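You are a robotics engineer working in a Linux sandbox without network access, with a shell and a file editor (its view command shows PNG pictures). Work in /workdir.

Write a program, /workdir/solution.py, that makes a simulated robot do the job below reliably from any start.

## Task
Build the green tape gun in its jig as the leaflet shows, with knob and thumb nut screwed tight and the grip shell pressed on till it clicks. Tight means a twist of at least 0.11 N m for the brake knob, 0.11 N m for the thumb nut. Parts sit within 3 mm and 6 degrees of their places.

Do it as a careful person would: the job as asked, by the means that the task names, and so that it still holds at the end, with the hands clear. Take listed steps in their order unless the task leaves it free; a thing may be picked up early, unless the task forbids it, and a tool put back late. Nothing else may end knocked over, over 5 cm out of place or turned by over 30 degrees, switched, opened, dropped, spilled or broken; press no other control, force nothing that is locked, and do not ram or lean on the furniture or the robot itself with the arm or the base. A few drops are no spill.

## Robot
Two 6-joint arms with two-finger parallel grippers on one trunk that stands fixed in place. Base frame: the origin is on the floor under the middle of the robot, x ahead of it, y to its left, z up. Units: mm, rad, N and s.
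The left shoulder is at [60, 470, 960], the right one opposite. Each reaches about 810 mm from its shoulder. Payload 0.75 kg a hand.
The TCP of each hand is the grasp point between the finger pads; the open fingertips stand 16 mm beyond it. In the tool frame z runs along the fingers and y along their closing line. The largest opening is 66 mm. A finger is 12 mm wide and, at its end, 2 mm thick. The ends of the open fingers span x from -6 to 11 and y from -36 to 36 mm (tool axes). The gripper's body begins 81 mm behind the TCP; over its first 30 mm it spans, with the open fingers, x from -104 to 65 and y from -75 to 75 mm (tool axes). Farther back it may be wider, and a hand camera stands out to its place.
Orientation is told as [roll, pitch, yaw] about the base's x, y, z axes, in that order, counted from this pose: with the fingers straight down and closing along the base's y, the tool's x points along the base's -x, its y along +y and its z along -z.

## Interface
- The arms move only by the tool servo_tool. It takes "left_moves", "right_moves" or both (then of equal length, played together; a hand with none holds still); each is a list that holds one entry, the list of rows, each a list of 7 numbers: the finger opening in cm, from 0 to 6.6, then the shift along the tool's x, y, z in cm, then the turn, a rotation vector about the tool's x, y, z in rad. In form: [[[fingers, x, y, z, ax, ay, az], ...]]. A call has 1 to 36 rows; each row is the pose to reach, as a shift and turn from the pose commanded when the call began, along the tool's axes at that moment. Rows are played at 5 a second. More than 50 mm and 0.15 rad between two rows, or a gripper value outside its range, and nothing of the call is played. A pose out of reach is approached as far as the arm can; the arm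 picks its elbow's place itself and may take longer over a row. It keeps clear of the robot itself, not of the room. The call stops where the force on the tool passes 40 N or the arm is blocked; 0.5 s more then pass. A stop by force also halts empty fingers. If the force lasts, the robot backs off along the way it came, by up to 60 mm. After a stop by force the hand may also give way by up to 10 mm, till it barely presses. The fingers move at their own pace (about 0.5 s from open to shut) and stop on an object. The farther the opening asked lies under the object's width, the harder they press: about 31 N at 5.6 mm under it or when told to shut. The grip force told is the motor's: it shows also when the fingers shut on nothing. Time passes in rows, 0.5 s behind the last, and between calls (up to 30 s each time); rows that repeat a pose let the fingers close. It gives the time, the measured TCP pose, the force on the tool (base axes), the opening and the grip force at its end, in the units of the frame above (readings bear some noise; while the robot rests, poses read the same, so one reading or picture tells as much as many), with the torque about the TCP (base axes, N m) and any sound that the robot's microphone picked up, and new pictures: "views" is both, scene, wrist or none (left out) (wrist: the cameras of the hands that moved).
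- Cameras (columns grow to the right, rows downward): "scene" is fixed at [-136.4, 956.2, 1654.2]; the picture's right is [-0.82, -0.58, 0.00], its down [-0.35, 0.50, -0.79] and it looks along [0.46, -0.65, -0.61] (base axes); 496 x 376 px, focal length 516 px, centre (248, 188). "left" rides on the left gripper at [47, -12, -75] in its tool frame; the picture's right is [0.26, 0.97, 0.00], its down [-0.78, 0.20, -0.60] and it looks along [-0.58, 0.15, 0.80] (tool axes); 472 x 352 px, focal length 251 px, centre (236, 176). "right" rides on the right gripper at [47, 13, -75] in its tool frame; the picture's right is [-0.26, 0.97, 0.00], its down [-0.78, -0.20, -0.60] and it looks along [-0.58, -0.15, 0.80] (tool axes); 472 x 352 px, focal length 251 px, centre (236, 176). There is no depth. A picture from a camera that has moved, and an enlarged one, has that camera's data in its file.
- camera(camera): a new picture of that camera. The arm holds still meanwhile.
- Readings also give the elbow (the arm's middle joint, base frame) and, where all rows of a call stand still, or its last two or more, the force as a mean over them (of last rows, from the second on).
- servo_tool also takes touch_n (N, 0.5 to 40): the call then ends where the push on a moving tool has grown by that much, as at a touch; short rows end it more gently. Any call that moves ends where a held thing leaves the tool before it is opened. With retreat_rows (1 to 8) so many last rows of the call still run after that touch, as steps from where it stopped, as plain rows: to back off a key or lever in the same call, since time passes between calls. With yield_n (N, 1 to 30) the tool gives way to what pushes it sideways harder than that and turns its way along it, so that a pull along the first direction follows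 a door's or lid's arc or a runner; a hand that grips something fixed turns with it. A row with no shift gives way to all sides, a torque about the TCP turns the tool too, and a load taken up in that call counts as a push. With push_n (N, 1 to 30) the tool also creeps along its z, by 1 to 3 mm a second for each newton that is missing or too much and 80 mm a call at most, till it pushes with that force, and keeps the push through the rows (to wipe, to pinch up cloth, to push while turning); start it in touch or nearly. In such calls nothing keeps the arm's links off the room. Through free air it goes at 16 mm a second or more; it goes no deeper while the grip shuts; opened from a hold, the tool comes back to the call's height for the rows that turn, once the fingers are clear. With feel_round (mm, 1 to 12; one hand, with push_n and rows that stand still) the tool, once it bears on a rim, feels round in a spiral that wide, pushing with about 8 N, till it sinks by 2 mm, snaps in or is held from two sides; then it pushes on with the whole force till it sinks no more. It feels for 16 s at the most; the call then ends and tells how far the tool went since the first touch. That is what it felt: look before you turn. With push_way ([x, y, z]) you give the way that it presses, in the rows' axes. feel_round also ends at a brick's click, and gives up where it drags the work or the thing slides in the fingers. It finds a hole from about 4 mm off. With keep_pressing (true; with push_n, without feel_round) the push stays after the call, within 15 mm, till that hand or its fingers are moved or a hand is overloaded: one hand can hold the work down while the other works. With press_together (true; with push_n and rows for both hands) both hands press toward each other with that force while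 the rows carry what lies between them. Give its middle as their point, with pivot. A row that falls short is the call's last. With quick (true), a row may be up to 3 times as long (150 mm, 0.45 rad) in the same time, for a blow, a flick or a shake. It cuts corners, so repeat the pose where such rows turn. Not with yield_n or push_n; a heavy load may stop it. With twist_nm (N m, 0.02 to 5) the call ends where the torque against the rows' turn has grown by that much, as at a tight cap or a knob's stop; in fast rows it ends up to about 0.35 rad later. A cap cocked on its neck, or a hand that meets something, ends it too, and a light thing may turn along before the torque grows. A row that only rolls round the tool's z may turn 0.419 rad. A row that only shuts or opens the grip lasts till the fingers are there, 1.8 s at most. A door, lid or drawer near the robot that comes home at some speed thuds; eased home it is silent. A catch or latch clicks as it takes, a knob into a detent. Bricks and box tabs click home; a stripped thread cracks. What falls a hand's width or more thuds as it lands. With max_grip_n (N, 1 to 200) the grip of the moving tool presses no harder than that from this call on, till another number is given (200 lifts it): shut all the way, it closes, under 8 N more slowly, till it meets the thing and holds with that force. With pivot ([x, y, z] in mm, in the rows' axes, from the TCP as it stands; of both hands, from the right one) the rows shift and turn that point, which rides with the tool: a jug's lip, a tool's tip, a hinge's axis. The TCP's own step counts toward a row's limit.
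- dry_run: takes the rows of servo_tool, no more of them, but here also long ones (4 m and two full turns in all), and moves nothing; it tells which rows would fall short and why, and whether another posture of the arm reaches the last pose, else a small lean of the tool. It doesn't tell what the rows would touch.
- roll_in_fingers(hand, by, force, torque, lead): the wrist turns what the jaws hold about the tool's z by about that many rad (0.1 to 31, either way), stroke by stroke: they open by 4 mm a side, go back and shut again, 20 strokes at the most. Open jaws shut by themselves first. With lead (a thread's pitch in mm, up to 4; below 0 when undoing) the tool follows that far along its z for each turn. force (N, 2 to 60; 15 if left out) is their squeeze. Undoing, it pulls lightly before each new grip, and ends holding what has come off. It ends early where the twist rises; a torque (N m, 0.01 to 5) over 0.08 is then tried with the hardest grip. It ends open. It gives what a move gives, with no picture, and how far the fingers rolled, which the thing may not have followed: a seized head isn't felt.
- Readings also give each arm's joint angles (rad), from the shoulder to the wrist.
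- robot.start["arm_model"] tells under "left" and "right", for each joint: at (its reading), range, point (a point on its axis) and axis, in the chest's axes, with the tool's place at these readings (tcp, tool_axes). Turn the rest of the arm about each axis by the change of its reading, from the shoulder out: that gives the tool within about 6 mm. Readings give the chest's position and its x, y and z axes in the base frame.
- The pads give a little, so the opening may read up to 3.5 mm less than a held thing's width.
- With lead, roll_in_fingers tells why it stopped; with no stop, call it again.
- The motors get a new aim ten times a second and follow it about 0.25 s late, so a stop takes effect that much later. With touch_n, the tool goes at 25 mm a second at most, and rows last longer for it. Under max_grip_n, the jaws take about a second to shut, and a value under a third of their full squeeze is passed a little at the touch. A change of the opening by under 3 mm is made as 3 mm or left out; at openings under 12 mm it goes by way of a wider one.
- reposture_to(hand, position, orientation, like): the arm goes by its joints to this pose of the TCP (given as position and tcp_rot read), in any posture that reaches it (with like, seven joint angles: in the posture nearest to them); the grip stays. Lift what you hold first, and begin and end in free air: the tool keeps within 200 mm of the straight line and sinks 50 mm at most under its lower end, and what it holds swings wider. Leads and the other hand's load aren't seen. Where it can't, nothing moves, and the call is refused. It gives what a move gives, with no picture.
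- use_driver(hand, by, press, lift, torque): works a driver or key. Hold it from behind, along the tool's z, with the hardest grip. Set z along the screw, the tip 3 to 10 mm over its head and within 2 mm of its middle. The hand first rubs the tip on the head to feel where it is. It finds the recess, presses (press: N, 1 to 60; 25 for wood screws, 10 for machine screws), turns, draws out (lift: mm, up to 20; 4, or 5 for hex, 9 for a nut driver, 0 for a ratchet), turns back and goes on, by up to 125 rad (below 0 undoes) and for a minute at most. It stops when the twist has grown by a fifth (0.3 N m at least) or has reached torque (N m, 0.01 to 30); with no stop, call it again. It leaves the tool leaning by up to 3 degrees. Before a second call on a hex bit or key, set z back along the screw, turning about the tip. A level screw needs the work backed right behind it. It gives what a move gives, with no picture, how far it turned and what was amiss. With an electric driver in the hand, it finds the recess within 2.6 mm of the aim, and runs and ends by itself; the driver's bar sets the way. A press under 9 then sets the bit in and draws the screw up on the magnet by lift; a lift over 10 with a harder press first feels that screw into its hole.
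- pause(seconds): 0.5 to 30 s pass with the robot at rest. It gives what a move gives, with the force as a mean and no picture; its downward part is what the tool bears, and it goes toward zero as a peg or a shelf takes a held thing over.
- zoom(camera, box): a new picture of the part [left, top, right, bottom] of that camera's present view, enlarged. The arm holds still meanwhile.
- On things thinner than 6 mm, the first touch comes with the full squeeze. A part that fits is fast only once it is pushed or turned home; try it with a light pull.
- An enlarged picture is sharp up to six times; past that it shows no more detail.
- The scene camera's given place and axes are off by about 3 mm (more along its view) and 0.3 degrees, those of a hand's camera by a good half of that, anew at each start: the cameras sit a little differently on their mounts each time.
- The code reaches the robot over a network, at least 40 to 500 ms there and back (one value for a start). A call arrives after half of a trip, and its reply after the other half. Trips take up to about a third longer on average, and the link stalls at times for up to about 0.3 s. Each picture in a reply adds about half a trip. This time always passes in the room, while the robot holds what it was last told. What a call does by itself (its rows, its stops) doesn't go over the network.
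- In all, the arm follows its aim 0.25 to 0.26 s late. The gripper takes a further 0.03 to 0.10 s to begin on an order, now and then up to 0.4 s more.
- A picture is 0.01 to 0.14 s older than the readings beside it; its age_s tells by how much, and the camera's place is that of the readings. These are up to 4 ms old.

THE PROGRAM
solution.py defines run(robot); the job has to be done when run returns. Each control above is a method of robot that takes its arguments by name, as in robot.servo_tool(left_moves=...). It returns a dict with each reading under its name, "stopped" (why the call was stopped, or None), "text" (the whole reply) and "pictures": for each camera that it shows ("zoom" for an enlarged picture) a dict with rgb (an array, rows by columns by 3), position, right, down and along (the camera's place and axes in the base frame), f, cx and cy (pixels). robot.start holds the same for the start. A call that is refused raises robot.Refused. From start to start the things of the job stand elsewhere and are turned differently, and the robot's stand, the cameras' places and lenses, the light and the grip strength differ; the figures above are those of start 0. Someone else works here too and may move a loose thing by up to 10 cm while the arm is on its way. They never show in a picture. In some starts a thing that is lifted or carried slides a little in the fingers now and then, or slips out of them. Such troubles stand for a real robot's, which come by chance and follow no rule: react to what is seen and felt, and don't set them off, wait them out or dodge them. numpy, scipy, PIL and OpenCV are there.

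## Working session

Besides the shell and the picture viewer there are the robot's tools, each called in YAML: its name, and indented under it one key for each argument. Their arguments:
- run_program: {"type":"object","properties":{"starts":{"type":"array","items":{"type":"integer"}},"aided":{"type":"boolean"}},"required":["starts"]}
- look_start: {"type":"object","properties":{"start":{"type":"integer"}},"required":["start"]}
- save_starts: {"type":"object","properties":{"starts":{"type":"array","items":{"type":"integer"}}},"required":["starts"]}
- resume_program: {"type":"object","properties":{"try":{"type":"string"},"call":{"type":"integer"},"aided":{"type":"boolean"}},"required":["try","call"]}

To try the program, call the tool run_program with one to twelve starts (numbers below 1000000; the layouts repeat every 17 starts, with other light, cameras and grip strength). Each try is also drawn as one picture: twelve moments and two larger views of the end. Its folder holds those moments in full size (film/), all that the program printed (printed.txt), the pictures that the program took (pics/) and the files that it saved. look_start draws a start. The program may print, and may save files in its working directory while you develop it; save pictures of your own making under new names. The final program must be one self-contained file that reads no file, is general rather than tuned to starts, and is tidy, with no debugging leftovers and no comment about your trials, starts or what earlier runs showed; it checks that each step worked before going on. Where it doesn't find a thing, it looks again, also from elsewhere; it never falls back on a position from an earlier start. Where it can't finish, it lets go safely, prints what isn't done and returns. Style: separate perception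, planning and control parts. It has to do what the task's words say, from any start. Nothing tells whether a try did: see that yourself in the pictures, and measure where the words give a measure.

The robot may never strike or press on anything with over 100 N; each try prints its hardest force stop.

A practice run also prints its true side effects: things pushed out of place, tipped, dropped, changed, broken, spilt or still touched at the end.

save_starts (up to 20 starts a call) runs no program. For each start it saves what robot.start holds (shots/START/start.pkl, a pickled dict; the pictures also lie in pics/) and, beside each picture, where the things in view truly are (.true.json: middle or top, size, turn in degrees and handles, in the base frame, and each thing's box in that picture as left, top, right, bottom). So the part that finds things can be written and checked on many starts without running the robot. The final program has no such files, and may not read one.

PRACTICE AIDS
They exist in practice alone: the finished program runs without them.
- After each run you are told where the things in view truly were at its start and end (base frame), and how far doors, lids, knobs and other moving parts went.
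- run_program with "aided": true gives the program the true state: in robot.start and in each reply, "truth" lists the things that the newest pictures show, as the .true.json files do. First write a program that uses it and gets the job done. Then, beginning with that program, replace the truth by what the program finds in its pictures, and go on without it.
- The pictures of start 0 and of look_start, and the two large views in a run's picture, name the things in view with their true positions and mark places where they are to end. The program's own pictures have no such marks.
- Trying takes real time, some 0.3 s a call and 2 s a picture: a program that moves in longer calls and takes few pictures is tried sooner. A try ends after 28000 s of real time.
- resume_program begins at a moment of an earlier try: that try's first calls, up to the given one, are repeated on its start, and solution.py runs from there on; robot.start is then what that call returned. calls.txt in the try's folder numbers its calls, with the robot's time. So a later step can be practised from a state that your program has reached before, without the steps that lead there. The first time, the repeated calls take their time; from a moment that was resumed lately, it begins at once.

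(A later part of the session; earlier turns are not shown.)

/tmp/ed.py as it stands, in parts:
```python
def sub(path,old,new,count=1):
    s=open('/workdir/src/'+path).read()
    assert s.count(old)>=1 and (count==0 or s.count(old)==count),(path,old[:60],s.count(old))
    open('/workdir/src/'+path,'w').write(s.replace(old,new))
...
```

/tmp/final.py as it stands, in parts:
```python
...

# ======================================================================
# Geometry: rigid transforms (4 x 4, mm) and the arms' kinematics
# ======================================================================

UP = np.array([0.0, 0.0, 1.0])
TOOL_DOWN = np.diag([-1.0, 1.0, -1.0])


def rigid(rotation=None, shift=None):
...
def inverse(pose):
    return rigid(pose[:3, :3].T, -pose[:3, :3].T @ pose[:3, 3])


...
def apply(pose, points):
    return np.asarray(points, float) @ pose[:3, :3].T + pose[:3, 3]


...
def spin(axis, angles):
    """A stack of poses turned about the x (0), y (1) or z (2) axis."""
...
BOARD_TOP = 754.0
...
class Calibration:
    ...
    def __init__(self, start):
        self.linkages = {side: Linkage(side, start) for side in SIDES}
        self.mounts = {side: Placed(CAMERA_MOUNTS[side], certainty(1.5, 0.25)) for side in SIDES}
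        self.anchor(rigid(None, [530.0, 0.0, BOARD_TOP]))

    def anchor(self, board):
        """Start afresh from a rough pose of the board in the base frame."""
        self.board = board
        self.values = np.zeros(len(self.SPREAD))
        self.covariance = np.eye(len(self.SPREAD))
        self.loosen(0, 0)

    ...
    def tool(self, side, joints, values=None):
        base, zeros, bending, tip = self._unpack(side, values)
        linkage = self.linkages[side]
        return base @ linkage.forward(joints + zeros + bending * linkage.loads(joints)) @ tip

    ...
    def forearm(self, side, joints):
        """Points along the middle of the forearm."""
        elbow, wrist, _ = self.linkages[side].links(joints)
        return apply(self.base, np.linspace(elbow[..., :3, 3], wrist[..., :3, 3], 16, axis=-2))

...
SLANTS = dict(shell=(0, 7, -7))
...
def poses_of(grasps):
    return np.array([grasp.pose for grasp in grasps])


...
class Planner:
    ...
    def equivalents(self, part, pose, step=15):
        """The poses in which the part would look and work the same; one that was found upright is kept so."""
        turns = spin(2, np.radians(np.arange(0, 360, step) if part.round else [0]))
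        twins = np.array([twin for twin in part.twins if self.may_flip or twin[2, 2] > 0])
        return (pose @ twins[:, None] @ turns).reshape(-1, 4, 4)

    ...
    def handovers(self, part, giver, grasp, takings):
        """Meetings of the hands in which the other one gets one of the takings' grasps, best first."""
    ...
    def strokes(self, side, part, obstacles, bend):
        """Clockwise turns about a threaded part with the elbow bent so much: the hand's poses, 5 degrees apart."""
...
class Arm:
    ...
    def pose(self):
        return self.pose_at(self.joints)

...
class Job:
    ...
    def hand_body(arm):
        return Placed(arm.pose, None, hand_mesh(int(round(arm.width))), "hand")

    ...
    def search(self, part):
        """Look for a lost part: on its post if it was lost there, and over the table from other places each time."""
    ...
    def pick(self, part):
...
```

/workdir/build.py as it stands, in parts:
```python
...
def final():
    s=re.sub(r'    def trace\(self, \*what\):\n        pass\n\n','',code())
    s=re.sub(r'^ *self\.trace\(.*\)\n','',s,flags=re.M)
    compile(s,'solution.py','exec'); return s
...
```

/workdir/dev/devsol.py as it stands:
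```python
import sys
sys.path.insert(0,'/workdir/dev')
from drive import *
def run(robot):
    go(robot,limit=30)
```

```bash
sed -n 2500,2934p /tmp/final.py
```

```text
            self.park(arm)
        self.searches += 1
        if self.at_post and self.searches % 2:
            self.scene.put(part, self.scene.seat(part))
            self.see_seated(part)
        else:
            shift = SURVEY_SHIFTS[self.searches % len(SURVEY_SHIFTS)]
            self.note_part(part, self.eyes.placed_shots(self.tour(shift, self.travel)))
            expect(part.name in self.scene.bodies, "not found")

    def watch(self, arm, targets, anew=False):
        """Bring the other hand to where its camera sees the targets from the side, or from a new side."""
        watcher = self.other(arm)
        watching = self.eyes.has_in_view(watcher, targets.mean(0))
        if watching and not anew:
            return
        eyes = np.array([(hand.pose @ CAMERA_MOUNTS[hand.side])[:3, 3] for hand in (arm, watcher)[:1 + watching]])
        poses = self.planner.viewpoints(watcher.side, targets, eyes, Obstacles(self.scene.clouds() + [self.arm_cloud(arm)]))
        watcher.opening = WIDEST
        for joints in map(watcher.readings_for, poses[:12]):
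            if watcher.linkage.room(joints) > 0 and self.way_to(watcher, joints)[0] > -0.3:
                with contextlib.suppress(Setback):
                    self.travel(watcher, joints)
                return

    def look_at(self, part, pose, first, also=None):
        """Shots of a part that should be at the pose: from the first arm, and from the other if it has it in view."""
        centre = apply(pose, part.mesh.centre)
        focus = centre if also is None else (centre + also) / 2
        radius = part.mesh.radius + np.linalg.norm(focus - centre) + 10
        arms = [first] + [self.other(first)] * self.eyes.has_in_view(self.other(first), centre)
        body = Placed(pose, None, part.mesh, part.name)
        return self.eyes.look({arm: [body, self.hand_body(self.other(arm))] for arm in arms}, focus, radius)

    def examine(self, arm, part, pose, measure, looks, also=None):
        """Measure a part that should be at the pose; while in doubt, the other hand looks from elsewhere."""
        for look in range(looks):
            if look:
                self.watch(arm, sight_marks(part, pose), anew=True)
            shots = self.look_at(part, pose, arm, also)
            match = measure(shots, self.scene.others(part.name))
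            arm.seen_from(match.eye)
            confirmed = match.support > 0.7 or shots[0].camera is not shots[-1].camera or is_near(part, match.pose, pose, 8, 20)
            if is_sure(match) and confirmed:
                break
        return match

    def see_lying(self, arm, part):
        """Measure a loose part from close by; it counts as lost if it is not there."""
        pose = self.scene.bodies[part.name].pose
        match = self.examine(arm, part, pose, functools.partial(measure_lying, part, pose), 2)
        del self.scene.bodies[part.name]
        self.duds = [] if is_sure(match) else self.duds + [apply(pose, part.mesh.centre)]
        expect(is_sure(match), "not where it was")
        self.scene.put(part, match.pose)
        return match.pose

    def see_held(self, arm, also=None):
        """Measure how the part lies in the hand; returns its pose."""
        self.check_hold(arm)
        match = self.examine(arm, arm.part, arm.pose @ arm.held,
                             lambda *seen: measure_held(arm.part, arm.pose, arm.held, arm.width, *seen), 2, also)
        if is_sure(match) or match.support > 0.4 and is_near(arm.part, match.pose, arm.pose @ arm.held, 8, 15):
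            arm.held = inverse(arm.pose) @ match.pose
        return arm.pose @ arm.held

    # ---- taking and passing on

    def check_hold(self, arm):
        if arm.width < 0.5 * arm.span:
            arm.part = None
            raise Setback("slipped out of the fingers")

    def shut_on(self, arm, part, pose, grasp, leeway):
        """Grip the part; the fingers open again unless they find it as wide as it should be."""
        opening = arm.opening
        arm.relax()
        arm.squeeze(SQUEEZE[part.name])
        if not 0.7 * grasp.width - 1 < arm.width < grasp.width + leeway:
            arm.open_to(opening)
            return False
        arm.part, arm.held, arm.span = part, inverse(arm.pose) @ pose, grasp.width
        return True

    def shunned(self, pick):
        """The extra cost of a pick that is like one that has failed."""
        return sum(6.0 for pose in self.failed_picks if np.less(gap(pose, pick.pose), (12, 20)).all())

    def approach_part(self, part, option):
        """Come over the planned pose and look again; that pose moved with the part, or None if it lies otherwise."""
        arm, planned = self.arms[option.side], self.scene.bodies[part.name].pose
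        arm.opening = option.opening
        self.come_over(arm, option.pose, 40 * approach(option.pose))
        pose = nearest_equivalent(part, self.see_lying(arm, part), planned)
        self.scene.put(part, pose)
        target = pose @ inverse(planned) @ option.pose
        in_reach = arm.linkage.room(arm.readings_for(target, arm.goal)) > 0.005
        return target if in_reach and is_near(part, pose, planned, 6, 9) else None

    def pick(self, part):
        self.scene.put(part, right_way_up(part, self.scene.bodies[part.name].pose))
        surroundings = self.scene.bodies[part.name].pose, self.obstacles(), self.obstacles(part.name)
        self.planner.may_flip = surroundings[0][2, 2] < 0.7
        pick = self.planner.route(part, *surroundings, self.shunned)
        if pick is None or len(self.failed_picks) > 2 and not self.at_post:
            return self.nudge(part, self.planner.nudge(part, *surroundings))
        target = self.approach_part(part, pick)
        if target is None:
            return
        arm, way, pose = self.arms[pick.side], approach(target), self.scene.bodies[part.name].pose
        self.failed_picks.append(target)
        stopped = arm.close_in(target, way, 14)
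        if stopped or not self.shut_on(arm, part, pose, pick.grasp, 7):
            arm.shift(40 * way)
            raise Setback("the fingers missed it")
        del self.scene.bodies[part.name]
        arm.shift(UP * max(40, self.at_post * (ENTRY[part.name] + 12 - mouth_of(part, pose)[2])))
        self.failed_picks, self.misfit, self.at_post = [], False, False
        self.see_held(arm)

    def nudge(self, part, plan):
        """Slide a part that cannot be taken as it lies along the table."""
        self.failed_picks = []
        if plan is None:
            del self.scene.bodies[part.name]
            raise Setback("no hand can take it as it seems to lie")
        arm, result = self.arms[plan.start.side], plan.stops[-1] @ inverse(self.scene.bodies[part.name].pose)
        target = self.approach_part(part, plan.start)
        if target is None:
            return
        stopped = arm.close_in(target, approach(target), 14)
        if plan.presses and not stopped:
            arm.touch_down(8)
            arm.bear(3)
            arm.bear(4)
        if not (stopped or any(arm.shift(leg, 5) for leg in plan.legs)):
            self.scene.put(part, result @ self.scene.bodies[part.name].pose)
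        arm.relax()
        arm.shift(8 * (UP if plan.presses else -unit(plan.legs[0])))
        arm.shift(40 * approach(target))
        arm.open_to(WIDEST)
        self.see_lying(arm, part)

    def pass_on(self, arm):
        """Bring the held part one step nearer to its seat."""
        self.check_hold(arm)
        move = self.planner.next_move(arm.side, arm.part, Grasp(inverse(arm.held), arm.width, 0), self.obstacles())
        if move is None:
            part = arm.part
            self.lay_aside(arm)
            self.see_lying(arm, part)
        else:
            {"seat": self.seat, "hand over": self.hand_over, "set down": self.set_down}[move[0]](arm, move[1])

    def hand_over(self, giver, meeting):
        part, taker, taking = giver.part, self.other(giver), meeting.taking
        self.park(taker)
        self.travel(giver, giver.readings_for(meeting.place))
        giver.relax()
        self.check_hold(giver)
        expected = giver.pose @ giver.held
        taker.opening = taking.opening
        self.travel(taker, taker.readings_for(expected @ taking.pose @ rigid(None, -UP * 45)))
        blockers = [self.hand_body(giver), Placed(expected, None, part.mesh, part.name)]
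        shots = self.eyes.look({taker: blockers}, apply(expected, part.mesh.centre), part.mesh.radius + 12)
        match = measure_offered(part, expected, shots, self.scene.others())
        pose = nearest_equivalent(part, match.pose, expected)
        target, back = pose @ taking.pose, -(pose @ taking.pose)[:3, 2]
        waiting, as_planned = taker.pose, gap(pose, expected)[1] < 30
        if is_sure(match) and not as_planned and is_pinched(part, inverse(giver.pose) @ pose, giver.width):
            giver.held = inverse(giver.pose) @ pose
        taken = is_sure(match) and as_planned and not taker.close_in(target, back, 22)
        if not (taken and self.shut_on(taker, part, pose, taking.grasp, 2)):
            taker.glide(waiting)
            self.park(taker)
            giver.open_to(0)
            self.see_held(giver)
            raise Setback("the other hand could not take it over")
        giver.part = None
        giver.open_to(giver.width + 14)
        giver.shift(-50 * giver.pose[:3, 2])
        self.see_held(taker)
        self.park(giver)

    def let_go(self, arm, spare=10):
        """Open the fingers and draw them back."""
        part, pose = arm.part, arm.pose @ arm.held
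        arm.relax()
        arm.open_to(arm.width + spare)
        arm.part = None
        self.scene.put(part, pose)
        arm.shift(42 * approach(arm.pose))

    def set_down(self, arm, option):
        place = option.pose @ arm.held
        self.come_over(arm, option.pose, UP * 30)
        self.watch(arm, sight_marks(arm.part, arm.pose @ arm.held))
        self.see_held(arm)
        arm.glide(nearest_equivalent(arm.part, place, arm.pose @ arm.held) @ inverse(arm.held), 5)
        self.let_go(arm)

    def lay_aside(self, arm):
        """Lay the part on a free spot of the board, in whatever way the hand can."""
        part = arm.part
        option = self.planner.lay_down(arm.side, part, Grasp(inverse(arm.held), arm.width, 0), self.obstacles())
        expect(np.isfinite(option.cost), "no place to lay it down")
        self.come_over(arm, option.pose, UP * 30)
        arm.glide(option.pose, 5)
        self.let_go(arm)

    # ---- seating

    def line_up(self, arm, slant):
        """Hold the part over its post, a shade against the way it would skid; returns the seat, turned as the part is."""
        part = arm.part
        for _ in range(3):
            pose = self.see_held(arm, tip_of(part))
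            seat = nearest_equivalent(part, self.scene.seat(part), pose) @ slant
            above = shifted(seat, UP * hover_height(part) - 0.5 * arm.lean())
            miss, tilt = np.linalg.norm((mouth_of(part, above) - mouth_of(part, pose))[:2]), gap(seat, pose)[1]
            expect(miss < 25 and tilt < 25, "it has shifted in the fingers")
            expect_done(arm.settle(above @ inverse(arm.held), UP, 0.8))
            if miss < 2.5 and tilt < 2:
                break
        return seat

    def lower(self, arm, seat, enough, reach=0.0):
        """Lower the part to the pose; while it stays above the height that is enough, press and rub it, so far each way."""
        def mouth():
            return mouth_of(arm.part, arm.pose @ arm.held)

        arm.glide(seat @ inverse(arm.held), 4)
        if mouth()[2] < enough:
            return True
        for force, side in ((3, -1), (3, 1), (5, -1), (7, 1), (9, 0)):
            arm.bear(force)
            if side and mouth()[2] >= enough and (reach or not arm.part.round):
                off = (mouth() - mouth_of(arm.part, seat)) @ arm.lean()
                arm.rub(seat[:3, 3], side * reach - off, 0 if arm.part.round else 3)
            if mouth()[2] < enough:
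                break
        sunk = mouth()[2] < enough
        arm.relax()
        return sunk

    def let_settle(self, arm, seat):
        """Ease the fingers so that the part can sink onto its pegs; they shut again unless it does.  Returns its pose."""
        arm.open_to(arm.width + 5)
        pose = self.see_held(arm, tip_of(arm.part))
        if is_on_post(arm.part, seat, pose):
            return pose
        arm.squeeze(SQUEEZE[arm.part.name])
        return self.see_held(arm, tip_of(arm.part))

    def enter(self, arm, seat):
        """Get the lined-up part started on its post and see that it is; returns its height over the seat."""
        part = arm.part
        start = shifted(seat, UP * max(hover_height(part) - HOVER - 6.5, RELEASE.get(part.name, 0)) - 0.5 * arm.lean())
        for _ in range(2):
            sunk = self.lower(arm, start, ENTRY[part.name] - 2.3, 3.0)
            pose = self.see_held(arm, tip_of(part))
            if part.name in SLANTS and not is_on_post(part, seat, pose) and is_on_post(part, seat, shifted(pose, -4.5 * UP)):
                pose = self.let_settle(arm, seat)
            if is_on_post(part, seat, pose):
                return mouth_of(part, pose)[2] - part.seat[2, 3]
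            if not (sunk and is_on_post(part, seat, shifted(pose, -3.5 * UP))):
                break
        arm.shift(UP * (ENTRY[part.name] + 16 - mouth_of(part, pose)[2]))
        self.at_post = False
        raise Setback("it did not go onto its post")

    def seat(self, arm, option):
        """Slip the part over its post, see that it went on, lower it and let go."""
        part = arm.part
        release, hover, planned = RELEASE.get(part.name, 0), hover_height(part), option.pose @ arm.held
        slant = rigid(nearest_equivalent(part, part.seat, planned)[:3, :3].T @ planned[:3, :3])
        self.come_over(arm, shifted(option.pose, UP * (hover - release)), UP * 18)
        expect_done(arm.glide(shifted(option.pose, UP * (hover - release)), 6))
        self.watch(arm, sight_marks(part, shifted(part.seat, UP * hover)))
        seat = self.line_up(arm, slant)
        self.at_post, self.searches = True, 0
        height = self.enter(arm, seat)
        seat = nearest_equivalent(part, self.scene.seat(part), seat) @ slant
        while height > release + 3:
            height = max(height - 9, release)
            if not self.lower(arm, shifted(seat, UP * height), part.seat[2, 3] + height + 3.5):
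                break
        self.let_go(arm)
        self.scene.put(part, shifted(seat, UP * (release if part.name in THREADED else 0)))

    def see_seated(self, part):
        """Look at the part on its post; returns how high above its seat it is."""
        arm = min(self.arms.values(), key=lambda arm: gap(arm.pose, part.seat)[0])
        pose = self.scene.bodies[part.name].pose
        arm.open_to(WIDEST)
        self.watch(arm, sight_marks(part, pose))
        if not self.eyes.has_in_view(arm, apply(pose, part.mesh.centre)):
            arm = self.other(arm)
        seat = nearest_equivalent(part, self.scene.seat(part), pose)
        match = self.examine(arm, part, pose, functools.partial(measure_seated, part, seat), 3)
        del self.scene.bodies[part.name]
        expect(is_sure(match), "not seen on its post")
        self.scene.put(part, match.pose)
        expect(is_on_post(part, seat, match.pose), "it is not on its post")
        return (centred(part, match.pose) - centred(part, seat))[2, 3]

    # ---- making fast

    def screw(self, part):
        """Turn the part down its thread stroke by stroke, until it twice withstands the full twist."""
        side, poses = self.planner.stroke(part, self.obstacles(part.name))
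        expect(side, "no hand can turn it")
        arm, opening = self.arms[side], GRASPS[part.name][0].width + 12
        height = (centred(part, self.scene.bodies[part.name].pose) - centred(part, part.seat))[2, 3]
        arm.opening = opening
        self.come_over(arm, shifted(poses[len(poses) // 2], UP * height), UP * 30)
        self.eyes.look({arm: []}, top_of(part), 40)
        poses = self.scene.frame.pose @ poses
        arm.glide(shifted(poses[len(poses) // 2], UP * height))
        arm.pass_through(shifted(poses[len(poses) // 2::-2], UP * height))
        turned, stops = 0.0, 0
        while stops < 3:
            expect(turned < 10 * 360, "it does not come tight")
            start = shifted(poses[0], UP * max(height - turned / 360, 0))
            if np.linalg.norm(arm.miss(start)) > 2.5:
                expect_done(arm.settle(start, UP, 2.0))
            first, arm.opening = arm.pose, 0
            step, twist, grip = (3, TIGHT, FULL_GRIP) if stops else (7.4, SNUG, 16)
            stopped = arm.pass_through(screwed(first, self.scene.seat(part), 5 * (len(poses) - 1), step),
                                       fingers_first=True, twist_nm=twist, max_grip_n=grip)
            angle, width = gap(first, arm.pose)[1], arm.width
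            turned += angle
            stops = stops + 1 if stopped and "torque" in stopped and (angle < 15 or stops < 2) else 0
            arm.opening = opening
            if stopped:
                arm.open_to(opening)
            back = shifted(poses[:int(angle / 5) + 1], UP * max(height - turned / 360, 0))
            arm.pass_through(np.r_[back[:0:-2], back[:1], back[:1]], fingers_first=True, quick=True, max_grip_n=FULL_GRIP)
            if abs(width - GRASPS[part.name][0].width) > 4:
                arm.shift(UP * 30)
                raise Setback("the fingers missed it")
        self.scene.put(part, self.scene.seat(part))
        arm.shift(UP * 16)
        arm.pass_through(shifted(poses[:len(poses) // 2], UP * 16))
        arm.shift(30 * approach(arm.pose))

    def push_down(self, part, place, forces):
        """Press on a place of the part with the shut fingertips, harder each time, until it clicks; True if it did."""
        option = self.planner.touch(place + UP * 9, self.obstacles(part.name), [-UP * 15])
        expect(np.isfinite(option.cost), "no hand can press on it")
        arm = self.arms[option.side]
        arm.opening = 0
        self.come_over(arm, option.pose, UP * 20)
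        expect_done(arm.settle(option.pose, UP, 1.5))
        arm.touch_down(11)
        for force in forces:
            if arm.clicked or arm.bear(force):
                break
        arm.relax()
        arm.shift(UP * 14)
        arm.shift(26 * approach(option.pose))
        return arm.clicked

    def press_shell(self, part, height):
        """Press on the middle of the shell, then on its ends, until it is heard to click."""
        return any(arm.clicked for arm in self.arms.values()) or any(
            self.push_down(part, apply(self.scene.seat(part), [x, 0, part.height + height]), range(6, 31, 4))
            for x in (0, 28, -28))

    def finish(self, part):
        """Bring a part that is on its post all the way home; True once it is there."""
        height = self.see_seated(part)
        if part.name == "shell":
            self.misfit = not self.press_shell(part, max(height, 0))
            return not self.misfit
        if part.name in THREADED:
            self.screw(part)
            self.calibration.loosen(3, 1)
            height = self.see_seated(part)
        elif height > 2.5:
            self.push_down(part, top_of(part) + UP * height, (3, 6))
            height = self.see_seated(part)
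        self.misfit = height > 2.5 and part.name not in THREADED
        return height < 2.5

    # ---- the whole

    def step(self, part):
        """Do what comes next for the part; True when it is fitted."""
        holders = [arm for arm in self.arms.values() if arm.part]
        if holders:
            self.pass_on(holders[0])
        elif part.name not in self.scene.bodies:
            self.search(part)
        elif is_on_post(part, self.scene.seat(part), self.scene.bodies[part.name].pose) and not self.misfit:
            return self.finish(part)
        else:
            self.pick(part)
        return False

    def fit(self, part):
        self.failed_picks, self.at_post, self.planner.whim = [], False, 0.0
        self.calibration.loosen(0.7, 0.2)
        for arm in self.arms.values():
            arm.clicked = False
        for _ in range(STEPS_PER_PART):
            try:
                if self.step(part):
                    self.scene.note_fitted(part)
                    return True
            except Exception as trouble:
                print(f"{part.name}: {trouble}")
                self.planner.whim = min(self.planner.whim + 0.6, 2.0)
        return False

    def stand_back(self):
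        """Lay down whatever is held and take both hands clear."""
        for arm in self.arms.values():
            for action in (self.lay_aside, self.park) if arm.part else (self.park,):
                try:
                    action(arm)
                except Exception as trouble:
                    print(f"{arm.side} hand: {trouble}")


def run(robot):
    job, left = Job(robot), list(PARTS)
    try:
        job.get_bearings()
        while left and job.fit(PARTS[left[0]]):
            left.pop(0)
    except Exception as trouble:
        print(trouble)
    job.stand_back()
    print("Not done: " + ", ".join(left) if left else "The tape gun is built.")
```

```bash
cd /workdir && cp -r src dev/src_bak9 && head -12 src/40_calibration.py && cat > /tmp/unused.py <<'E'
import ast,sys,collections,re
s=open(sys.argv[1]).read(); t=ast.parse(s)
defs=collections.Counter(); uses=collections.Counter()
for n in ast.walk(t):
    if isinstance(n,(ast.FunctionDef,ast.ClassDef)): defs[n.name]+=1
    elif isinstance(n,ast.Name):
        (uses if isinstance(n.ctx,ast.Load) else defs)[n.id]+=1
    elif isinstance(n,ast.Attribute):
        (uses if isinstance(n.ctx,ast.Load) else defs)[n.attr]+=1
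    elif isinstance(n,ast.alias): defs[(n.asname or n.name)]+=1
print('unused',[d for d in defs if not uses[d]])
for f in ast.walk(t):
    if isinstance(f,ast.FunctionDef):
        st={n.id for n in ast.walk(f) if isinstance(n,ast.Name) and isinstance(n.ctx,ast.Store)}|{a.arg for a in f.args.args}
        ld={n.id for n in ast.walk(f) if isinstance(n,ast.Name) and isinstance(n.ctx,ast.Load)}
        u=st-ld-{'_','self'}
        if u: print(f.name,u)
print('long',[(i+1,len(l)) for i,l in enumerate(s.split('\n')) if len(l)>130])
print([l for l in s.split('\n') if re.search(r'open\(|import os|pickle|truth|debug|trace\(',l)])
E
python3 /tmp/unused.py /tmp/final.py
```

```text
SIDES = ("left", "right")


def opposite(side):
    return SIDES[1 - SIDES.index(side)]


class Calibration:
    """Where the hands truly are, learnt from what their cameras see of the work.

    The unknowns are the base's place and, for each arm, the joints' zeros,
    their bending under load and the place of the TCP.
unused ['__init__', '_', 'torque']
long [(1960, 132), (2013, 135), (2049, 131), (2134, 133), (2144, 133), (2211, 135), (2433, 133)]
['        doubt = np.degrees(np.sqrt(np.trace(np.linalg.inv(camera.prior)[3:, 3:])))']
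```

```bash
cd /workdir && grep -n "\.force\|\.torque" src/*.py dev/devsol.py | head; cat dev/ed.py; grep -n "self.trace" src/*.py | wc -l; python3 - <<'E'
import ast,collections
s=open('/tmp/final.py').read(); t=ast.parse(s)
st=collections.Counter(); ld=collections.Counter()
for n in ast.walk(t):
    if isinstance(n,ast.Attribute): (ld if isinstance(n.ctx,ast.Load) else st)[n.attr]+=1
print([a for a in st if not ld[a]])
E
awk 'length>130 {print FILENAME": "FNR": "$0}' src/*.py
```

```text
src/60_control.py:41:        self.force = np.array(reply[self.side + "_contact_force"])
src/60_control.py:42:        self.torque = np.array(reply[self.side + "_wrist_torque"])
src/80_job.py:273:        self.trace("nudged", part, plan.legs, plan.presses, apply(arm.pose, FINGERTIP), arm.force)
src/80_job.py:373:        self.trace("lower", arm.part, 0, mouth() - mouth_of(arm.part, seat), arm.force)
src/80_job.py:381:            self.trace("lower", arm.part, force, mouth() - mouth_of(arm.part, seat), arm.force)
src/80_job.py:475:            self.trace("turned", part, angle, width, arm.force, stopped)
src/80_job.py:500:        self.trace("touch", part, apply(arm.pose, FINGERTIP) - place, arm.force)
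src/80_job.py:504:            self.trace("pushed", part, force, apply(arm.pose, FINGERTIP) - place, arm.force)
def sub(path,old,new,count=1):
    s=open('/workdir/src/'+path).read()
    assert s.count(old)>=1 and (count==0 or s.count(old)==count),(path,old[:60],s.count(old))
    open('/workdir/src/'+path,'w').write(s.replace(old,new))
def between(path,start,end,new):
    s=open('/workdir/src/'+path).read(); i=s.index(start); j=s.index(end,i+1) if end else len(s)
    open('/workdir/src/'+path,'w').write(s[:i]+new+s[j:])
16
['force', 'torque']
src/50_planning.py: 405:         seats = (self.equivalents(part, part.seat, 10)[:, None] @ spin(0, np.radians(SLANTS.get(part.name, [0])))).reshape(-1, 4, 4)
src/50_planning.py: 458:                 pairs += [(option.cost + 2 * crowding(share) + 0.6 * (1 + pose[:3, 2] @ grasp.pose[:3, 2]) ** 2, option, pose, opening)
src/50_planning.py: 494:                     routes += [(cost + meeting.cost + 3, pick) for meeting in self.handovers(part, pick.side, pick.grasp, takings)]
src/50_planning.py: 579:             strokes = [(side, poses) for side in SIDES for poses in self.strokes(side, part, obstacles, bend) if len(poses) >= least]
src/50_planning.py: 589:             poses = rigid(None, place) @ spin(2, np.radians(np.arange(0, 360, 10))) @ rigid(None, -place) @ poses_of(grasps)[:, None]
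src/60_control.py: 55:         self.error = inverse(self.calibration.tool(self.side, self.joints)) @ camera @ inverse(self.calibration.mounts[self.side].pose)
src/80_job.py: 65:         clouds = [apply(arm.pose, self.hand_body(arm).mesh.cloud), *(self.calibration.forearm(arm.side, arm.joints)[:, None] + ball)]
```

```bash
cd /workdir/dev && sed -i 's/, arm\.force//' ../src/80_job.py && python3 - <<'E'
from ed import *
sub('60_control.py','''        self.force = np.array(reply[self.side + "_contact_force"])
        self.torque = np.array(reply[self.side + "_wrist_torque"])
''','')
sub('40_calibration.py','SIDES = ("left", "right")\n','''# ======================================================================
# Perception: where the hands truly are, and what is known of the scene
# ======================================================================

SIDES = ("left", "right")
# Until the board has been found, the work frame is put on the table ahead of the robot.
TABLE_AHEAD = rigid(None, [530.0, 0.0, BOARD_TOP])
''')
sub('40_calibration.py','self.anchor(rigid(None, [530.0, 0.0, BOARD_TOP]))','self.anchor(TABLE_AHEAD)')
sub('50_planning.py','''        seats = (self.equivalents(part, part.seat, 10)[:, None] @ spin(0, np.radians(SLANTS.get(part.name, [0])))).reshape(-1, 4, 4)
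''','''        slants = spin(0, np.radians(SLANTS.get(part.name, [0])))
        seats = (self.equivalents(part, part.seat, 10)[:, None] @ slants).reshape(-1, 4, 4)
''')
sub('50_planning.py','''(1 + pose[:3, 2] @ grasp.pose[:3, 2]) ** 2, option, pose, opening)
                          for share''','''(1 + pose[:3, 2] @ grasp.pose[:3, 2]) ** 2,
                           option, pose, opening) for share''')
sub('50_planning.py','''                    routes += [(cost + meeting.cost + 3, pick) for meeting in self.handovers(part, pick.side, pick.grasp, takings)]
''','''                    meetings = self.handovers(part, pick.side, pick.grasp, takings)
                    routes += [(cost + meeting.cost + 3, pick) for meeting in meetings]
''')
sub('50_planning.py','''for poses in self.strokes(side, part, obstacles, bend) if len(poses) >= least]''','''for poses in self.strokes(side, part, obstacles, bend)
                       if len(poses) >= least]''')
sub('50_planning.py','''            poses = rigid(None, place) @ spin(2, np.radians(np.arange(0, 360, 10))) @ rigid(None, -place) @ poses_of(grasps)[:, None]
''','''            turns = rigid(None, place) @ spin(2, np.radians(np.arange(0, 360, 10))) @ rigid(None, -place)
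            poses = turns @ poses_of(grasps)[:, None]
''')
sub('60_control.py','''        self.error = inverse(self.calibration.tool(self.side, self.joints)) @ camera @ inverse(self.calibration.mounts[self.side].pose)
''','''        hand = camera @ inverse(self.calibration.mounts[self.side].pose)
        self.error = inverse(self.calibration.tool(self.side, self.joints)) @ hand
''')
sub('80_job.py','''        clouds = [apply(arm.pose, self.hand_body(arm).mesh.cloud), *(self.calibration.forearm(arm.side, arm.joints)[:, None] + ball)]
''','''        forearm = self.calibration.forearm(arm.side, arm.joints)[:, None] + ball
        clouds = [apply(arm.pose, self.hand_body(arm).mesh.cloud), *forearm]
''')
E
cd /workdir && grep -n "BOARD_TOP" src/*.py; python3 build.py solution.py && python3 /tmp/unused.py solution.py && diff /tmp/final.py solution.py; python3 -c "
import time; t=time.time(); import importlib.util as u; s=u.spec_from_file_location('s','/workdir/solution.py'); m=u.module_from_spec(s); s.loader.exec_module(m); print(time.time()-t)"; cp solution.py dev/final_v1.py; cat dev/devsol.py | head -60
```

```text
src/25_models.py:2:BOARD_TOP = 754.0
src/40_calibration.py:7:TABLE_AHEAD = rigid(None, [530.0, 0.0, BOARD_TOP])
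unused ['__init__', '_']
long []
['        doubt = np.degrees(np.sqrt(np.trace(np.linalg.inv(camera.prior)[3:, 3:])))']
1286a1287,1290
> # ======================================================================
> # Perception: where the hands truly are, and what is known of the scene
> # ======================================================================
> 
1287a1292,1293
> # Until the board has been found, the work frame is put on the table ahead of the robot.
> TABLE_AHEAD = rigid(None, [530.0, 0.0, BOARD_TOP])
1308c1314
<         self.anchor(rigid(None, [530.0, 0.0, BOARD_TOP]))
---
>         self.anchor(TABLE_AHEAD)
1960c1966,1967
<         seats = (self.equivalents(part, part.seat, 10)[:, None] @ spin(0, np.radians(SLANTS.get(part.name, [0])))).reshape(-1, 4, 4)
---
>         slants = spin(0, np.radians(SLANTS.get(part.name, [0])))
>         seats = (self.equivalents(part, part.seat, 10)[:, None] @ slants).reshape(-1, 4, 4)
2013,2014c2020,2021
<                 pairs += [(option.cost + 2 * crowding(share) + 0.6 * (1 + pose[:3, 2] @ grasp.pose[:3, 2]) ** 2, option, pose, opening)
<                           for share, pose in zip(shares, poses) if share > 1.0]
---
>                 pairs += [(option.cost + 2 * crowding(share) + 0.6 * (1 + pose[:3, 2] @ grasp.pose[:3, 2]) ** 2,
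>                            option, pose, opening) for share, pose in zip(shares, poses) if share > 1.0]
2049c2056,2057
<                     routes += [(cost + meeting.cost + 3, pick) for meeting in self.handovers(part, pick.side, pick.grasp, takings)]
---
>                     meetings = self.handovers(part, pick.side, pick.grasp, takings)
>                     routes += [(cost + meeting.cost + 3, pick) for meeting in meetings]
2134c2142,2143
<             strokes = [(side, poses) for side in SIDES for poses in self.strokes(side, part, obstacles, bend) if len(poses) >= least]
---
>             strokes = [(side, poses) for side in SIDES for poses in self.strokes(side, part, obstacles, bend)
>                        if len(poses) >= least]
2144c2153,2154
<             poses = rigid(None, place) @ spin(2, np.radians(np.arange(0, 360, 10))) @ rigid(None, -place) @ poses_of(grasps)[:, None]
---
>             turns = rigid(None, place) @ spin(2, np.radians(np.arange(0, 360, 10))) @ rigid(None, -place)
>             poses = turns @ poses_of(grasps)[:, None]
2197,2198d2206
<         self.force = np.array(reply[self.side + "_contact_force"])
<         self.torque = np.array(reply[self.side + "_wrist_torque"])
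2211c2219,2220
<         self.error = inverse(self.calibration.tool(self.side, self.joints)) @ camera @ inverse(self.calibration.mounts[self.side].pose)
---
>         hand = camera @ inverse(self.calibration.mounts[self.side].pose)
>         self.error = inverse(self.calibration.tool(self.side, self.joints)) @ hand
2433c2442,2443
<         clouds = [apply(arm.pose, self.hand_body(arm).mesh.cloud), *(self.calibration.forearm(arm.side, arm.joints)[:, None] + ball)]
---
>         forearm = self.calibration.forearm(arm.side, arm.joints)[:, None] + ball
>         clouds = [apply(arm.pose, self.hand_body(arm).mesh.cloud), *forearm]
1.102353811264038
import sys
sys.path.insert(0,'/workdir/dev')
from drive import *
def run(robot):
    go(robot,limit=30)
```

run_program:
  starts: [123,124,125,126,127,128]
  aided: false

```text
start 123: the program ran to its end; ended at 1784 s after 766 calls; force stops 0; side effects: none; picture: runs/041_start123/film.png
truly, at the start (base frame, mm): felt washer middle [480.0, 125.0, 765.0], turned -90.0 degrees; tape hub middle [480.0, 227.0, 784.0], turned 44.0 degrees; red tape roll middle [648.0, 323.0, 774.0], turned 70.0 degrees; rubber roller middle [526.0, -216.0, 780.0], turned 28.0 degrees; guide roller middle [495.0, -275.0, 780.0], turned -90.0 degrees; tape wiper middle [581.0, -407.0, 756.0], turned 176.0 degrees; cheek plate middle [580.0, -305.0, 765.0], turned -90.0 degrees; brake knob middle [675.0, -151.0, 762.0], turned -77.0 degrees; thumb nut middle [440.0, -15.0, 760.0], turned 50.0 degrees; grip shell middle [670.0, -336.0, 761.0], turned -34.0 degrees; tape gun board middle [555.0, -50.0, 757.0], turned -90.0 degrees; tape gun frame middle [564.0, -61.0, 793.0], turned -90.0 degrees
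truly, at the end (base frame, mm): tape hub middle [600.0, 25.0, 791.0], turned 107.0 degrees; red tape roll middle [599.0, 25.0, 788.0], turned -8.0 degrees; rubber roller middle [522.0, -25.0, 783.0], turned 61.0 degrees; guide roller middle [538.0, -56.0, 783.0], turned -134.0 degrees; tape wiper middle [497.0, 23.0, 783.0], turned -62.0 degrees; cheek plate middle [522.0, -25.0, 812.0], turned -62.0 degrees; brake knob middle [600.0, 25.0, 830.0], turned -87.0 degrees; thumb nut middle [522.0, -25.0, 822.0], turned -2.0 degrees; grip shell middle [596.0, -123.0, 790.0], turned -90.0 degrees
truly, parts that move: orange gun brake knob turns from 0 (shut) to 180 (open) degrees: 0 at the start, 0 to 0 on the way, 0 at the end; orange gun hub turns from 0 (shut) to 360 (open) degrees: -0 at the start, -0 to -0 on the way, -0 at the end; orange gun tape guide turns from 0 (shut) to 38 (open) degrees: -0.2 at the start, -0.2 to -0.2 on the way, -0.2 at the end; first clear tape length turns from 0 (shut) to 140 (open) degrees: -0 at the start, -0 to -0 on the way, -0 at the end; second clear tape length turns from 0 (shut) to 140 (open) degrees: 0 at the start, 0 to 0 on the way, 0 at the end; orange gun roller turns from 0 (shut) to 360 (open) degrees: -0 at the start, -0 to -0 on the way, -0 at the end
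The tape gun is built.

start 124: the program ran to its end; ended at 1475 s after 677 calls; force stops 0; side effects: none; picture: runs/041_start124/film.png
truly, at the start (base frame, mm): felt washer middle [430.0, 225.0, 765.0], turned -90.0 degrees; tape hub middle [362.0, 389.0, 782.0], turned -152.0 degrees; red tape roll middle [622.0, 387.0, 775.0], turned 175.0 degrees; rubber roller middle [631.0, -113.0, 780.0], turned 163.0 degrees; guide roller middle [519.0, -111.0, 780.0], turned -34.0 degrees; tape wiper middle [563.0, -313.0, 765.0], turned -24.0 degrees; cheek plate middle [530.0, -205.0, 765.0], turned -90.0 degrees; brake knob middle [619.0, 234.0, 762.0], turned 17.0 degrees; thumb nut middle [340.0, 189.0, 746.0], turned -112.0 degrees; grip shell middle [646.0, -242.0, 757.0], turned -84.0 degrees; tape gun board middle [505.0, 50.0, 757.0], turned -90.0 degrees; tape gun frame middle [514.0, 39.0, 793.0], turned -90.0 degrees
truly, at the end (base frame, mm): tape hub middle [550.0, 123.0, 791.0], turned 38.0 degrees; red tape roll middle [550.0, 123.0, 788.0], turned 150.0 degrees; rubber roller middle [472.0, 73.0, 783.0], turned 120.0 degrees; guide roller middle [488.0, 43.0, 783.0], turned -46.0 degrees; tape wiper middle [447.0, 121.0, 783.0], turned -62.0 degrees; cheek plate middle [472.0, 74.0, 812.0], turned -62.0 degrees; brake knob middle [550.0, 124.0, 830.0], turned 0.0 degrees; thumb nut middle [472.0, 74.0, 822.0], turned 179.0 degrees; grip shell middle [546.0, -24.0, 790.0], turned -90.0 degrees
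truly, parts that move: first clear tape length turns from 0 (shut) to 140 (open) degrees: 0 at the start, 0 to 0 on the way, 0 at the end; orange gun brake knob turns from 0 (shut) to 180 (open) degrees: 0 at the start, 0 to 0 on the way, 0 at the end; orange gun hub turns from 0 (shut) to 360 (open) degrees: -0 at the start, -0 to -0 on the way, -0 at the end; orange gun tape guide turns from 0 (shut) to 38 (open) degrees: -0.2 at the start, -0.2 to -0.2 on the way, -0.2 at the end; orange gun roller turns from 0 (shut) to 360 (open) degrees: -0 at the start, -0 to -0 on the way, -0 at the end; second clear tape length turns from 0 (shut) to 140 (open) degrees: 0 at the start, 0 to 0 on the way, 0 at the end
The tape gun is built.

start 125: the program ran to its end; ended at 2260 s after 827 calls; force stops 0; side effects: none; picture: runs/041_start125/film.png
truly, at the start (base frame, mm): felt washer middle [480.0, 125.0, 765.0], turned -90.0 degrees; tape hub middle [426.0, -38.0, 784.0], turned -90.0 degrees; red tape roll middle [602.0, 311.0, 776.0], turned -77.0 degrees; rubber roller middle [600.0, -213.0, 780.0], turned 35.0 degrees; guide roller middle [516.0, -240.0, 780.0], turned 79.0 degrees; tape wiper middle [547.0, -387.0, 759.0], turned 180.0 degrees; cheek plate middle [580.0, -305.0, 765.0], turned -90.0 degrees; brake knob middle [638.0, 133.0, 762.0], turned 88.0 degrees; thumb nut middle [460.0, -336.0, 760.0], turned 136.0 degrees; grip shell middle [650.0, -305.0, 761.0], turned -90.0 degrees; tape gun board middle [555.0, -50.0, 757.0], turned -90.0 degrees; tape gun frame middle [564.0, -61.0, 793.0], turned -90.0 degrees
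truly, at the end (base frame, mm): tape hub middle [601.0, 24.0, 791.0], turned -97.0 degrees; red tape roll middle [601.0, 24.0, 788.0], turned -156.0 degrees; rubber roller middle [523.0, -26.0, 783.0], turned 114.0 degrees; guide roller middle [539.0, -57.0, 783.0], turned 152.0 degrees; tape wiper middle [498.0, 22.0, 783.0], turned -64.0 degrees; cheek plate middle [523.0, -26.0, 812.0], turned -62.0 degrees; brake knob middle [601.0, 24.0, 830.0], turned 109.0 degrees; thumb nut middle [523.0, -26.0, 822.0], turned -112.0 degrees; grip shell middle [596.0, -124.0, 790.0], turned -90.0 degrees
truly, parts that move: first clear tape length turns from 0 (shut) to 140 (open) degrees: -0 at the start, -0 to -0 on the way, -0 at the end; orange gun brake knob turns from 0 (shut) to 180 (open) degrees: 0 at the start, 0 to 0 on the way, 0 at the end; orange gun hub turns from 0 (shut) to 360 (open) degrees: -0 at the start, -0 to -0 on the way, -0 at the end; orange gun tape guide turns from 0 (shut) to 38 (open) degrees: -0.2 at the start, -0.2 to -0.2 on the way, -0.2 at the end; orange gun roller turns from 0 (shut) to 360 (open) degrees: -0 at the start, -0 to -0 on the way, -0 at the end; second clear tape length turns from 0 (shut) to 140 (open) degrees: 0 at the start, 0 to 0 on the way, 0 at the end; third clear tape length turns from 0 (shut) to 140 (open) degrees: 0 at the start, 0 to 0 on the way, 0 at the end
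nut: it did not go onto its post
nut: the other hand could not take it over
nut: the other hand could not take it over
nut: the other hand could not take it over
nut: the other hand could not take it over
nut: the other hand could not take it over
The tape gun is built.

start 126: the program ran to its end; ended at 1722 s after 759 calls; force stops 0; side effects: none; picture: runs/041_start126/film.png
truly, at the start (base frame, mm): felt washer middle [480.0, 125.0, 765.0], turned -90.0 degrees; tape hub middle [377.0, 90.0, 777.0], turned 84.0 degrees; red tape roll middle [608.0, 283.0, 778.0], turned -109.0 degrees; rubber roller middle [495.0, -210.0, 780.0], turned -90.0 degrees; guide roller middle [501.0, -260.0, 780.0], turned 93.0 degrees; tape wiper middle [533.0, -401.0, 757.0], turned 77.0 degrees; cheek plate middle [580.0, -305.0, 765.0], turned -90.0 degrees; brake knob middle [662.0, 102.0, 762.0], turned 157.0 degrees; thumb nut middle [380.0, -163.0, 746.0], turned -114.0 degrees; grip shell middle [635.0, -419.0, 757.0], turned -1.0 degrees; tape gun frame middle [564.0, -61.0, 793.0], turned -90.0 degrees; tape gun board middle [555.0, -50.0, 757.0], turned -90.0 degrees
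truly, at the end (base frame, mm): tape hub middle [600.0, 24.0, 791.0], turned -144.0 degrees; red tape roll middle [600.0, 25.0, 788.0], turned -168.0 degrees; rubber roller middle [522.0, -26.0, 783.0], turned 16.0 degrees; guide roller middle [539.0, -57.0, 783.0], turned 64.0 degrees; tape wiper middle [497.0, 21.0, 783.0], turned -63.0 degrees; cheek plate middle [522.0, -26.0, 812.0], turned -61.0 degrees; brake knob middle [600.0, 24.0, 830.0], turned -173.0 degrees; thumb nut middle [522.0, -26.0, 822.0], turned -39.0 degrees; grip shell middle [597.0, -124.0, 790.0], turned -90.0 degrees
truly, parts that move: orange gun brake knob turns from 0 (shut) to 180 (open) degrees: 0 at the start, 0 to 0 on the way, 0 at the end; orange gun hub turns from 0 (shut) to 360 (open) degrees: -0 at the start, -0 to -0 on the way, -0 at the end; orange gun tape guide turns from 0 (shut) to 38 (open) degrees: -0.2 at the start, -0.2 to -0.2 on the way, -0.2 at the end; orange gun roller turns from 0 (shut) to 360 (open) degrees: -0 at the start, -0 to -0 on the way, -0 at the end
hub: the arm was stopped (stopped in row 33 (left hand): the held thing left the tool; the commanded pose is now the measured one)
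hub: slipped out of the fingers
cheek: it did not go onto its post
The tape gun is built.

start 127: the program ran to its end; ended at 1402 s after 654 calls; force stops 0; side effects: none; picture: runs/041_start127/film.png
truly, at the start (base frame, mm): felt washer middle [430.0, 275.0, 765.0], turned -90.0 degrees; tape hub middle [403.0, 435.0, 784.0], turned -72.0 degrees; red tape roll middle [548.0, 427.0, 778.0], turned -137.0 degrees; rubber roller middle [593.0, -64.0, 780.0], turned 73.0 degrees; tape wiper middle [454.0, -229.0, 761.0], turned -85.0 degrees; cheek plate middle [530.0, -155.0, 765.0], turned -90.0 degrees; brake knob middle [510.0, 278.0, 762.0], turned -90.0 degrees; thumb nut middle [384.0, 157.0, 760.0], turned -69.0 degrees; tape gun board middle [505.0, 100.0, 757.0], turned -90.0 degrees; tape gun frame middle [514.0, 89.0, 793.0], turned -90.0 degrees
truly, at the end (base frame, mm): tape hub middle [550.0, 175.0, 791.0], turned -25.0 degrees; red tape roll middle [551.0, 176.0, 788.0], turned 170.0 degrees; rubber roller middle [472.0, 126.0, 783.0], turned 96.0 degrees; guide roller middle [487.0, 95.0, 783.0], turned 51.0 degrees; tape wiper middle [447.0, 174.0, 783.0], turned -63.0 degrees; cheek plate middle [472.0, 126.0, 812.0], turned -63.0 degrees; brake knob middle [550.0, 175.0, 830.0], turned -91.0 degrees; thumb nut middle [472.0, 126.0, 822.0], turned -66.0 degrees; grip shell middle [544.0, 27.0, 790.0], turned -91.0 degrees
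truly, parts that move: first clear tape length turns from 0 (shut) to 140 (open) degrees: -0 at the start, -0 to -0 on the way, -0 at the end; orange gun brake knob turns from 0 (shut) to 180 (open) degrees: 0 at the start, 0 to 0 on the way, 0 at the end; orange gun hub turns from 0 (shut) to 360 (open) degrees: -0 at the start, -0 to -0 on the way, -0 at the end; orange gun tape guide turns from 0 (shut) to 38 (open) degrees: -0.2 at the start, -0.2 to -0.2 on the way, -0.2 at the end; orange gun roller turns from 0 (shut) to 360 (open) degrees: -0 at the start, -0 to -0 on the way, -0 at the end; second clear tape length turns from 0 (shut) to 140 (open) degrees: 0 at the start, 0 to 0 on the way, 0 at the end; third clear tape length turns from 0 (shut) to 140 (open) degrees: 0 at the start, 0 to 0 on the way, 0 at the end
The tape gun is built.

start 128: the program ran to its end; ended at 1802 s after 746 calls; force stops 0; side effects: none; picture: runs/041_start128/film.png
truly, at the start (base frame, mm): felt washer middle [480.0, 125.0, 765.0], turned -90.0 degrees; tape hub middle [447.0, 217.0, 784.0], turned 151.0 degrees; red tape roll middle [624.0, 182.0, 778.0], turned 105.0 degrees; rubber roller middle [495.0, -210.0, 780.0], turned -90.0 degrees; guide roller middle [625.0, -232.0, 780.0], turned 52.0 degrees; tape wiper middle [571.0, -414.0, 753.0], turned -102.0 degrees; cheek plate middle [580.0, -305.0, 765.0], turned -90.0 degrees; brake knob middle [527.0, 113.0, 762.0], turned -90.0 degrees; thumb nut middle [440.0, 58.0, 760.0], turned 155.0 degrees; grip shell middle [654.0, -398.0, 761.0], turned 107.0 degrees; tape gun frame middle [564.0, -61.0, 793.0], turned -90.0 degrees; tape gun board middle [555.0, -50.0, 757.0], turned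 -90.0 degrees
truly, at the end (base frame, mm): tape hub middle [601.0, 24.0, 791.0], turned -146.0 degrees; red tape roll middle [601.0, 24.0, 788.0], turned 124.0 degrees; rubber roller middle [523.0, -25.0, 783.0], turned -81.0 degrees; guide roller middle [539.0, -56.0, 783.0], turned 45.0 degrees; tape wiper middle [498.0, 23.0, 783.0], turned -63.0 degrees; cheek plate middle [522.0, -25.0, 812.0], turned -62.0 degrees; brake knob middle [601.0, 24.0, 830.0], turned -61.0 degrees; thumb nut middle [522.0, -25.0, 822.0], turned 109.0 degrees; grip shell middle [595.0, -124.0, 790.0], turned -90.0 degrees
truly, parts that move: clear tape end turns from 0 (shut) to 140 (open) degrees: 0 at the start, 0 to 0 on the way, 0 at the end; eighth clear tape length turns from 0 (shut) to 140 (open) degrees: 0 at the start, 0 to 0 on the way, 0 at the end; orange gun brake knob turns from 0 (shut) to 180 (open) degrees: 0 at the start, 0 to 0 on the way, 0 at the end; orange gun hub turns from 0 (shut) to 360 (open) degrees: -0 at the start, -0 to -0 on the way, -0 at the end; orange gun tape guide turns from 0 (shut) to 38 (open) degrees: -0.2 at the start, -0.2 to -0.2 on the way, -0.2 at the end; first clear tape length turns from 0 (shut) to 140 (open) degrees: -0 at the start, -0 to -0 on the way, -0 at the end; orange gun roller turns from 0 (shut) to 360 (open) degrees: -0 at the start, -0 to -0 on the way, -0 at the end; second clear tape length turns from 0 (shut) to 140 (open) degrees: 0 at the start, 0 to 0 on the way, 0 at the end
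cheek: the other hand could not take it over
The tape gun is built.
```

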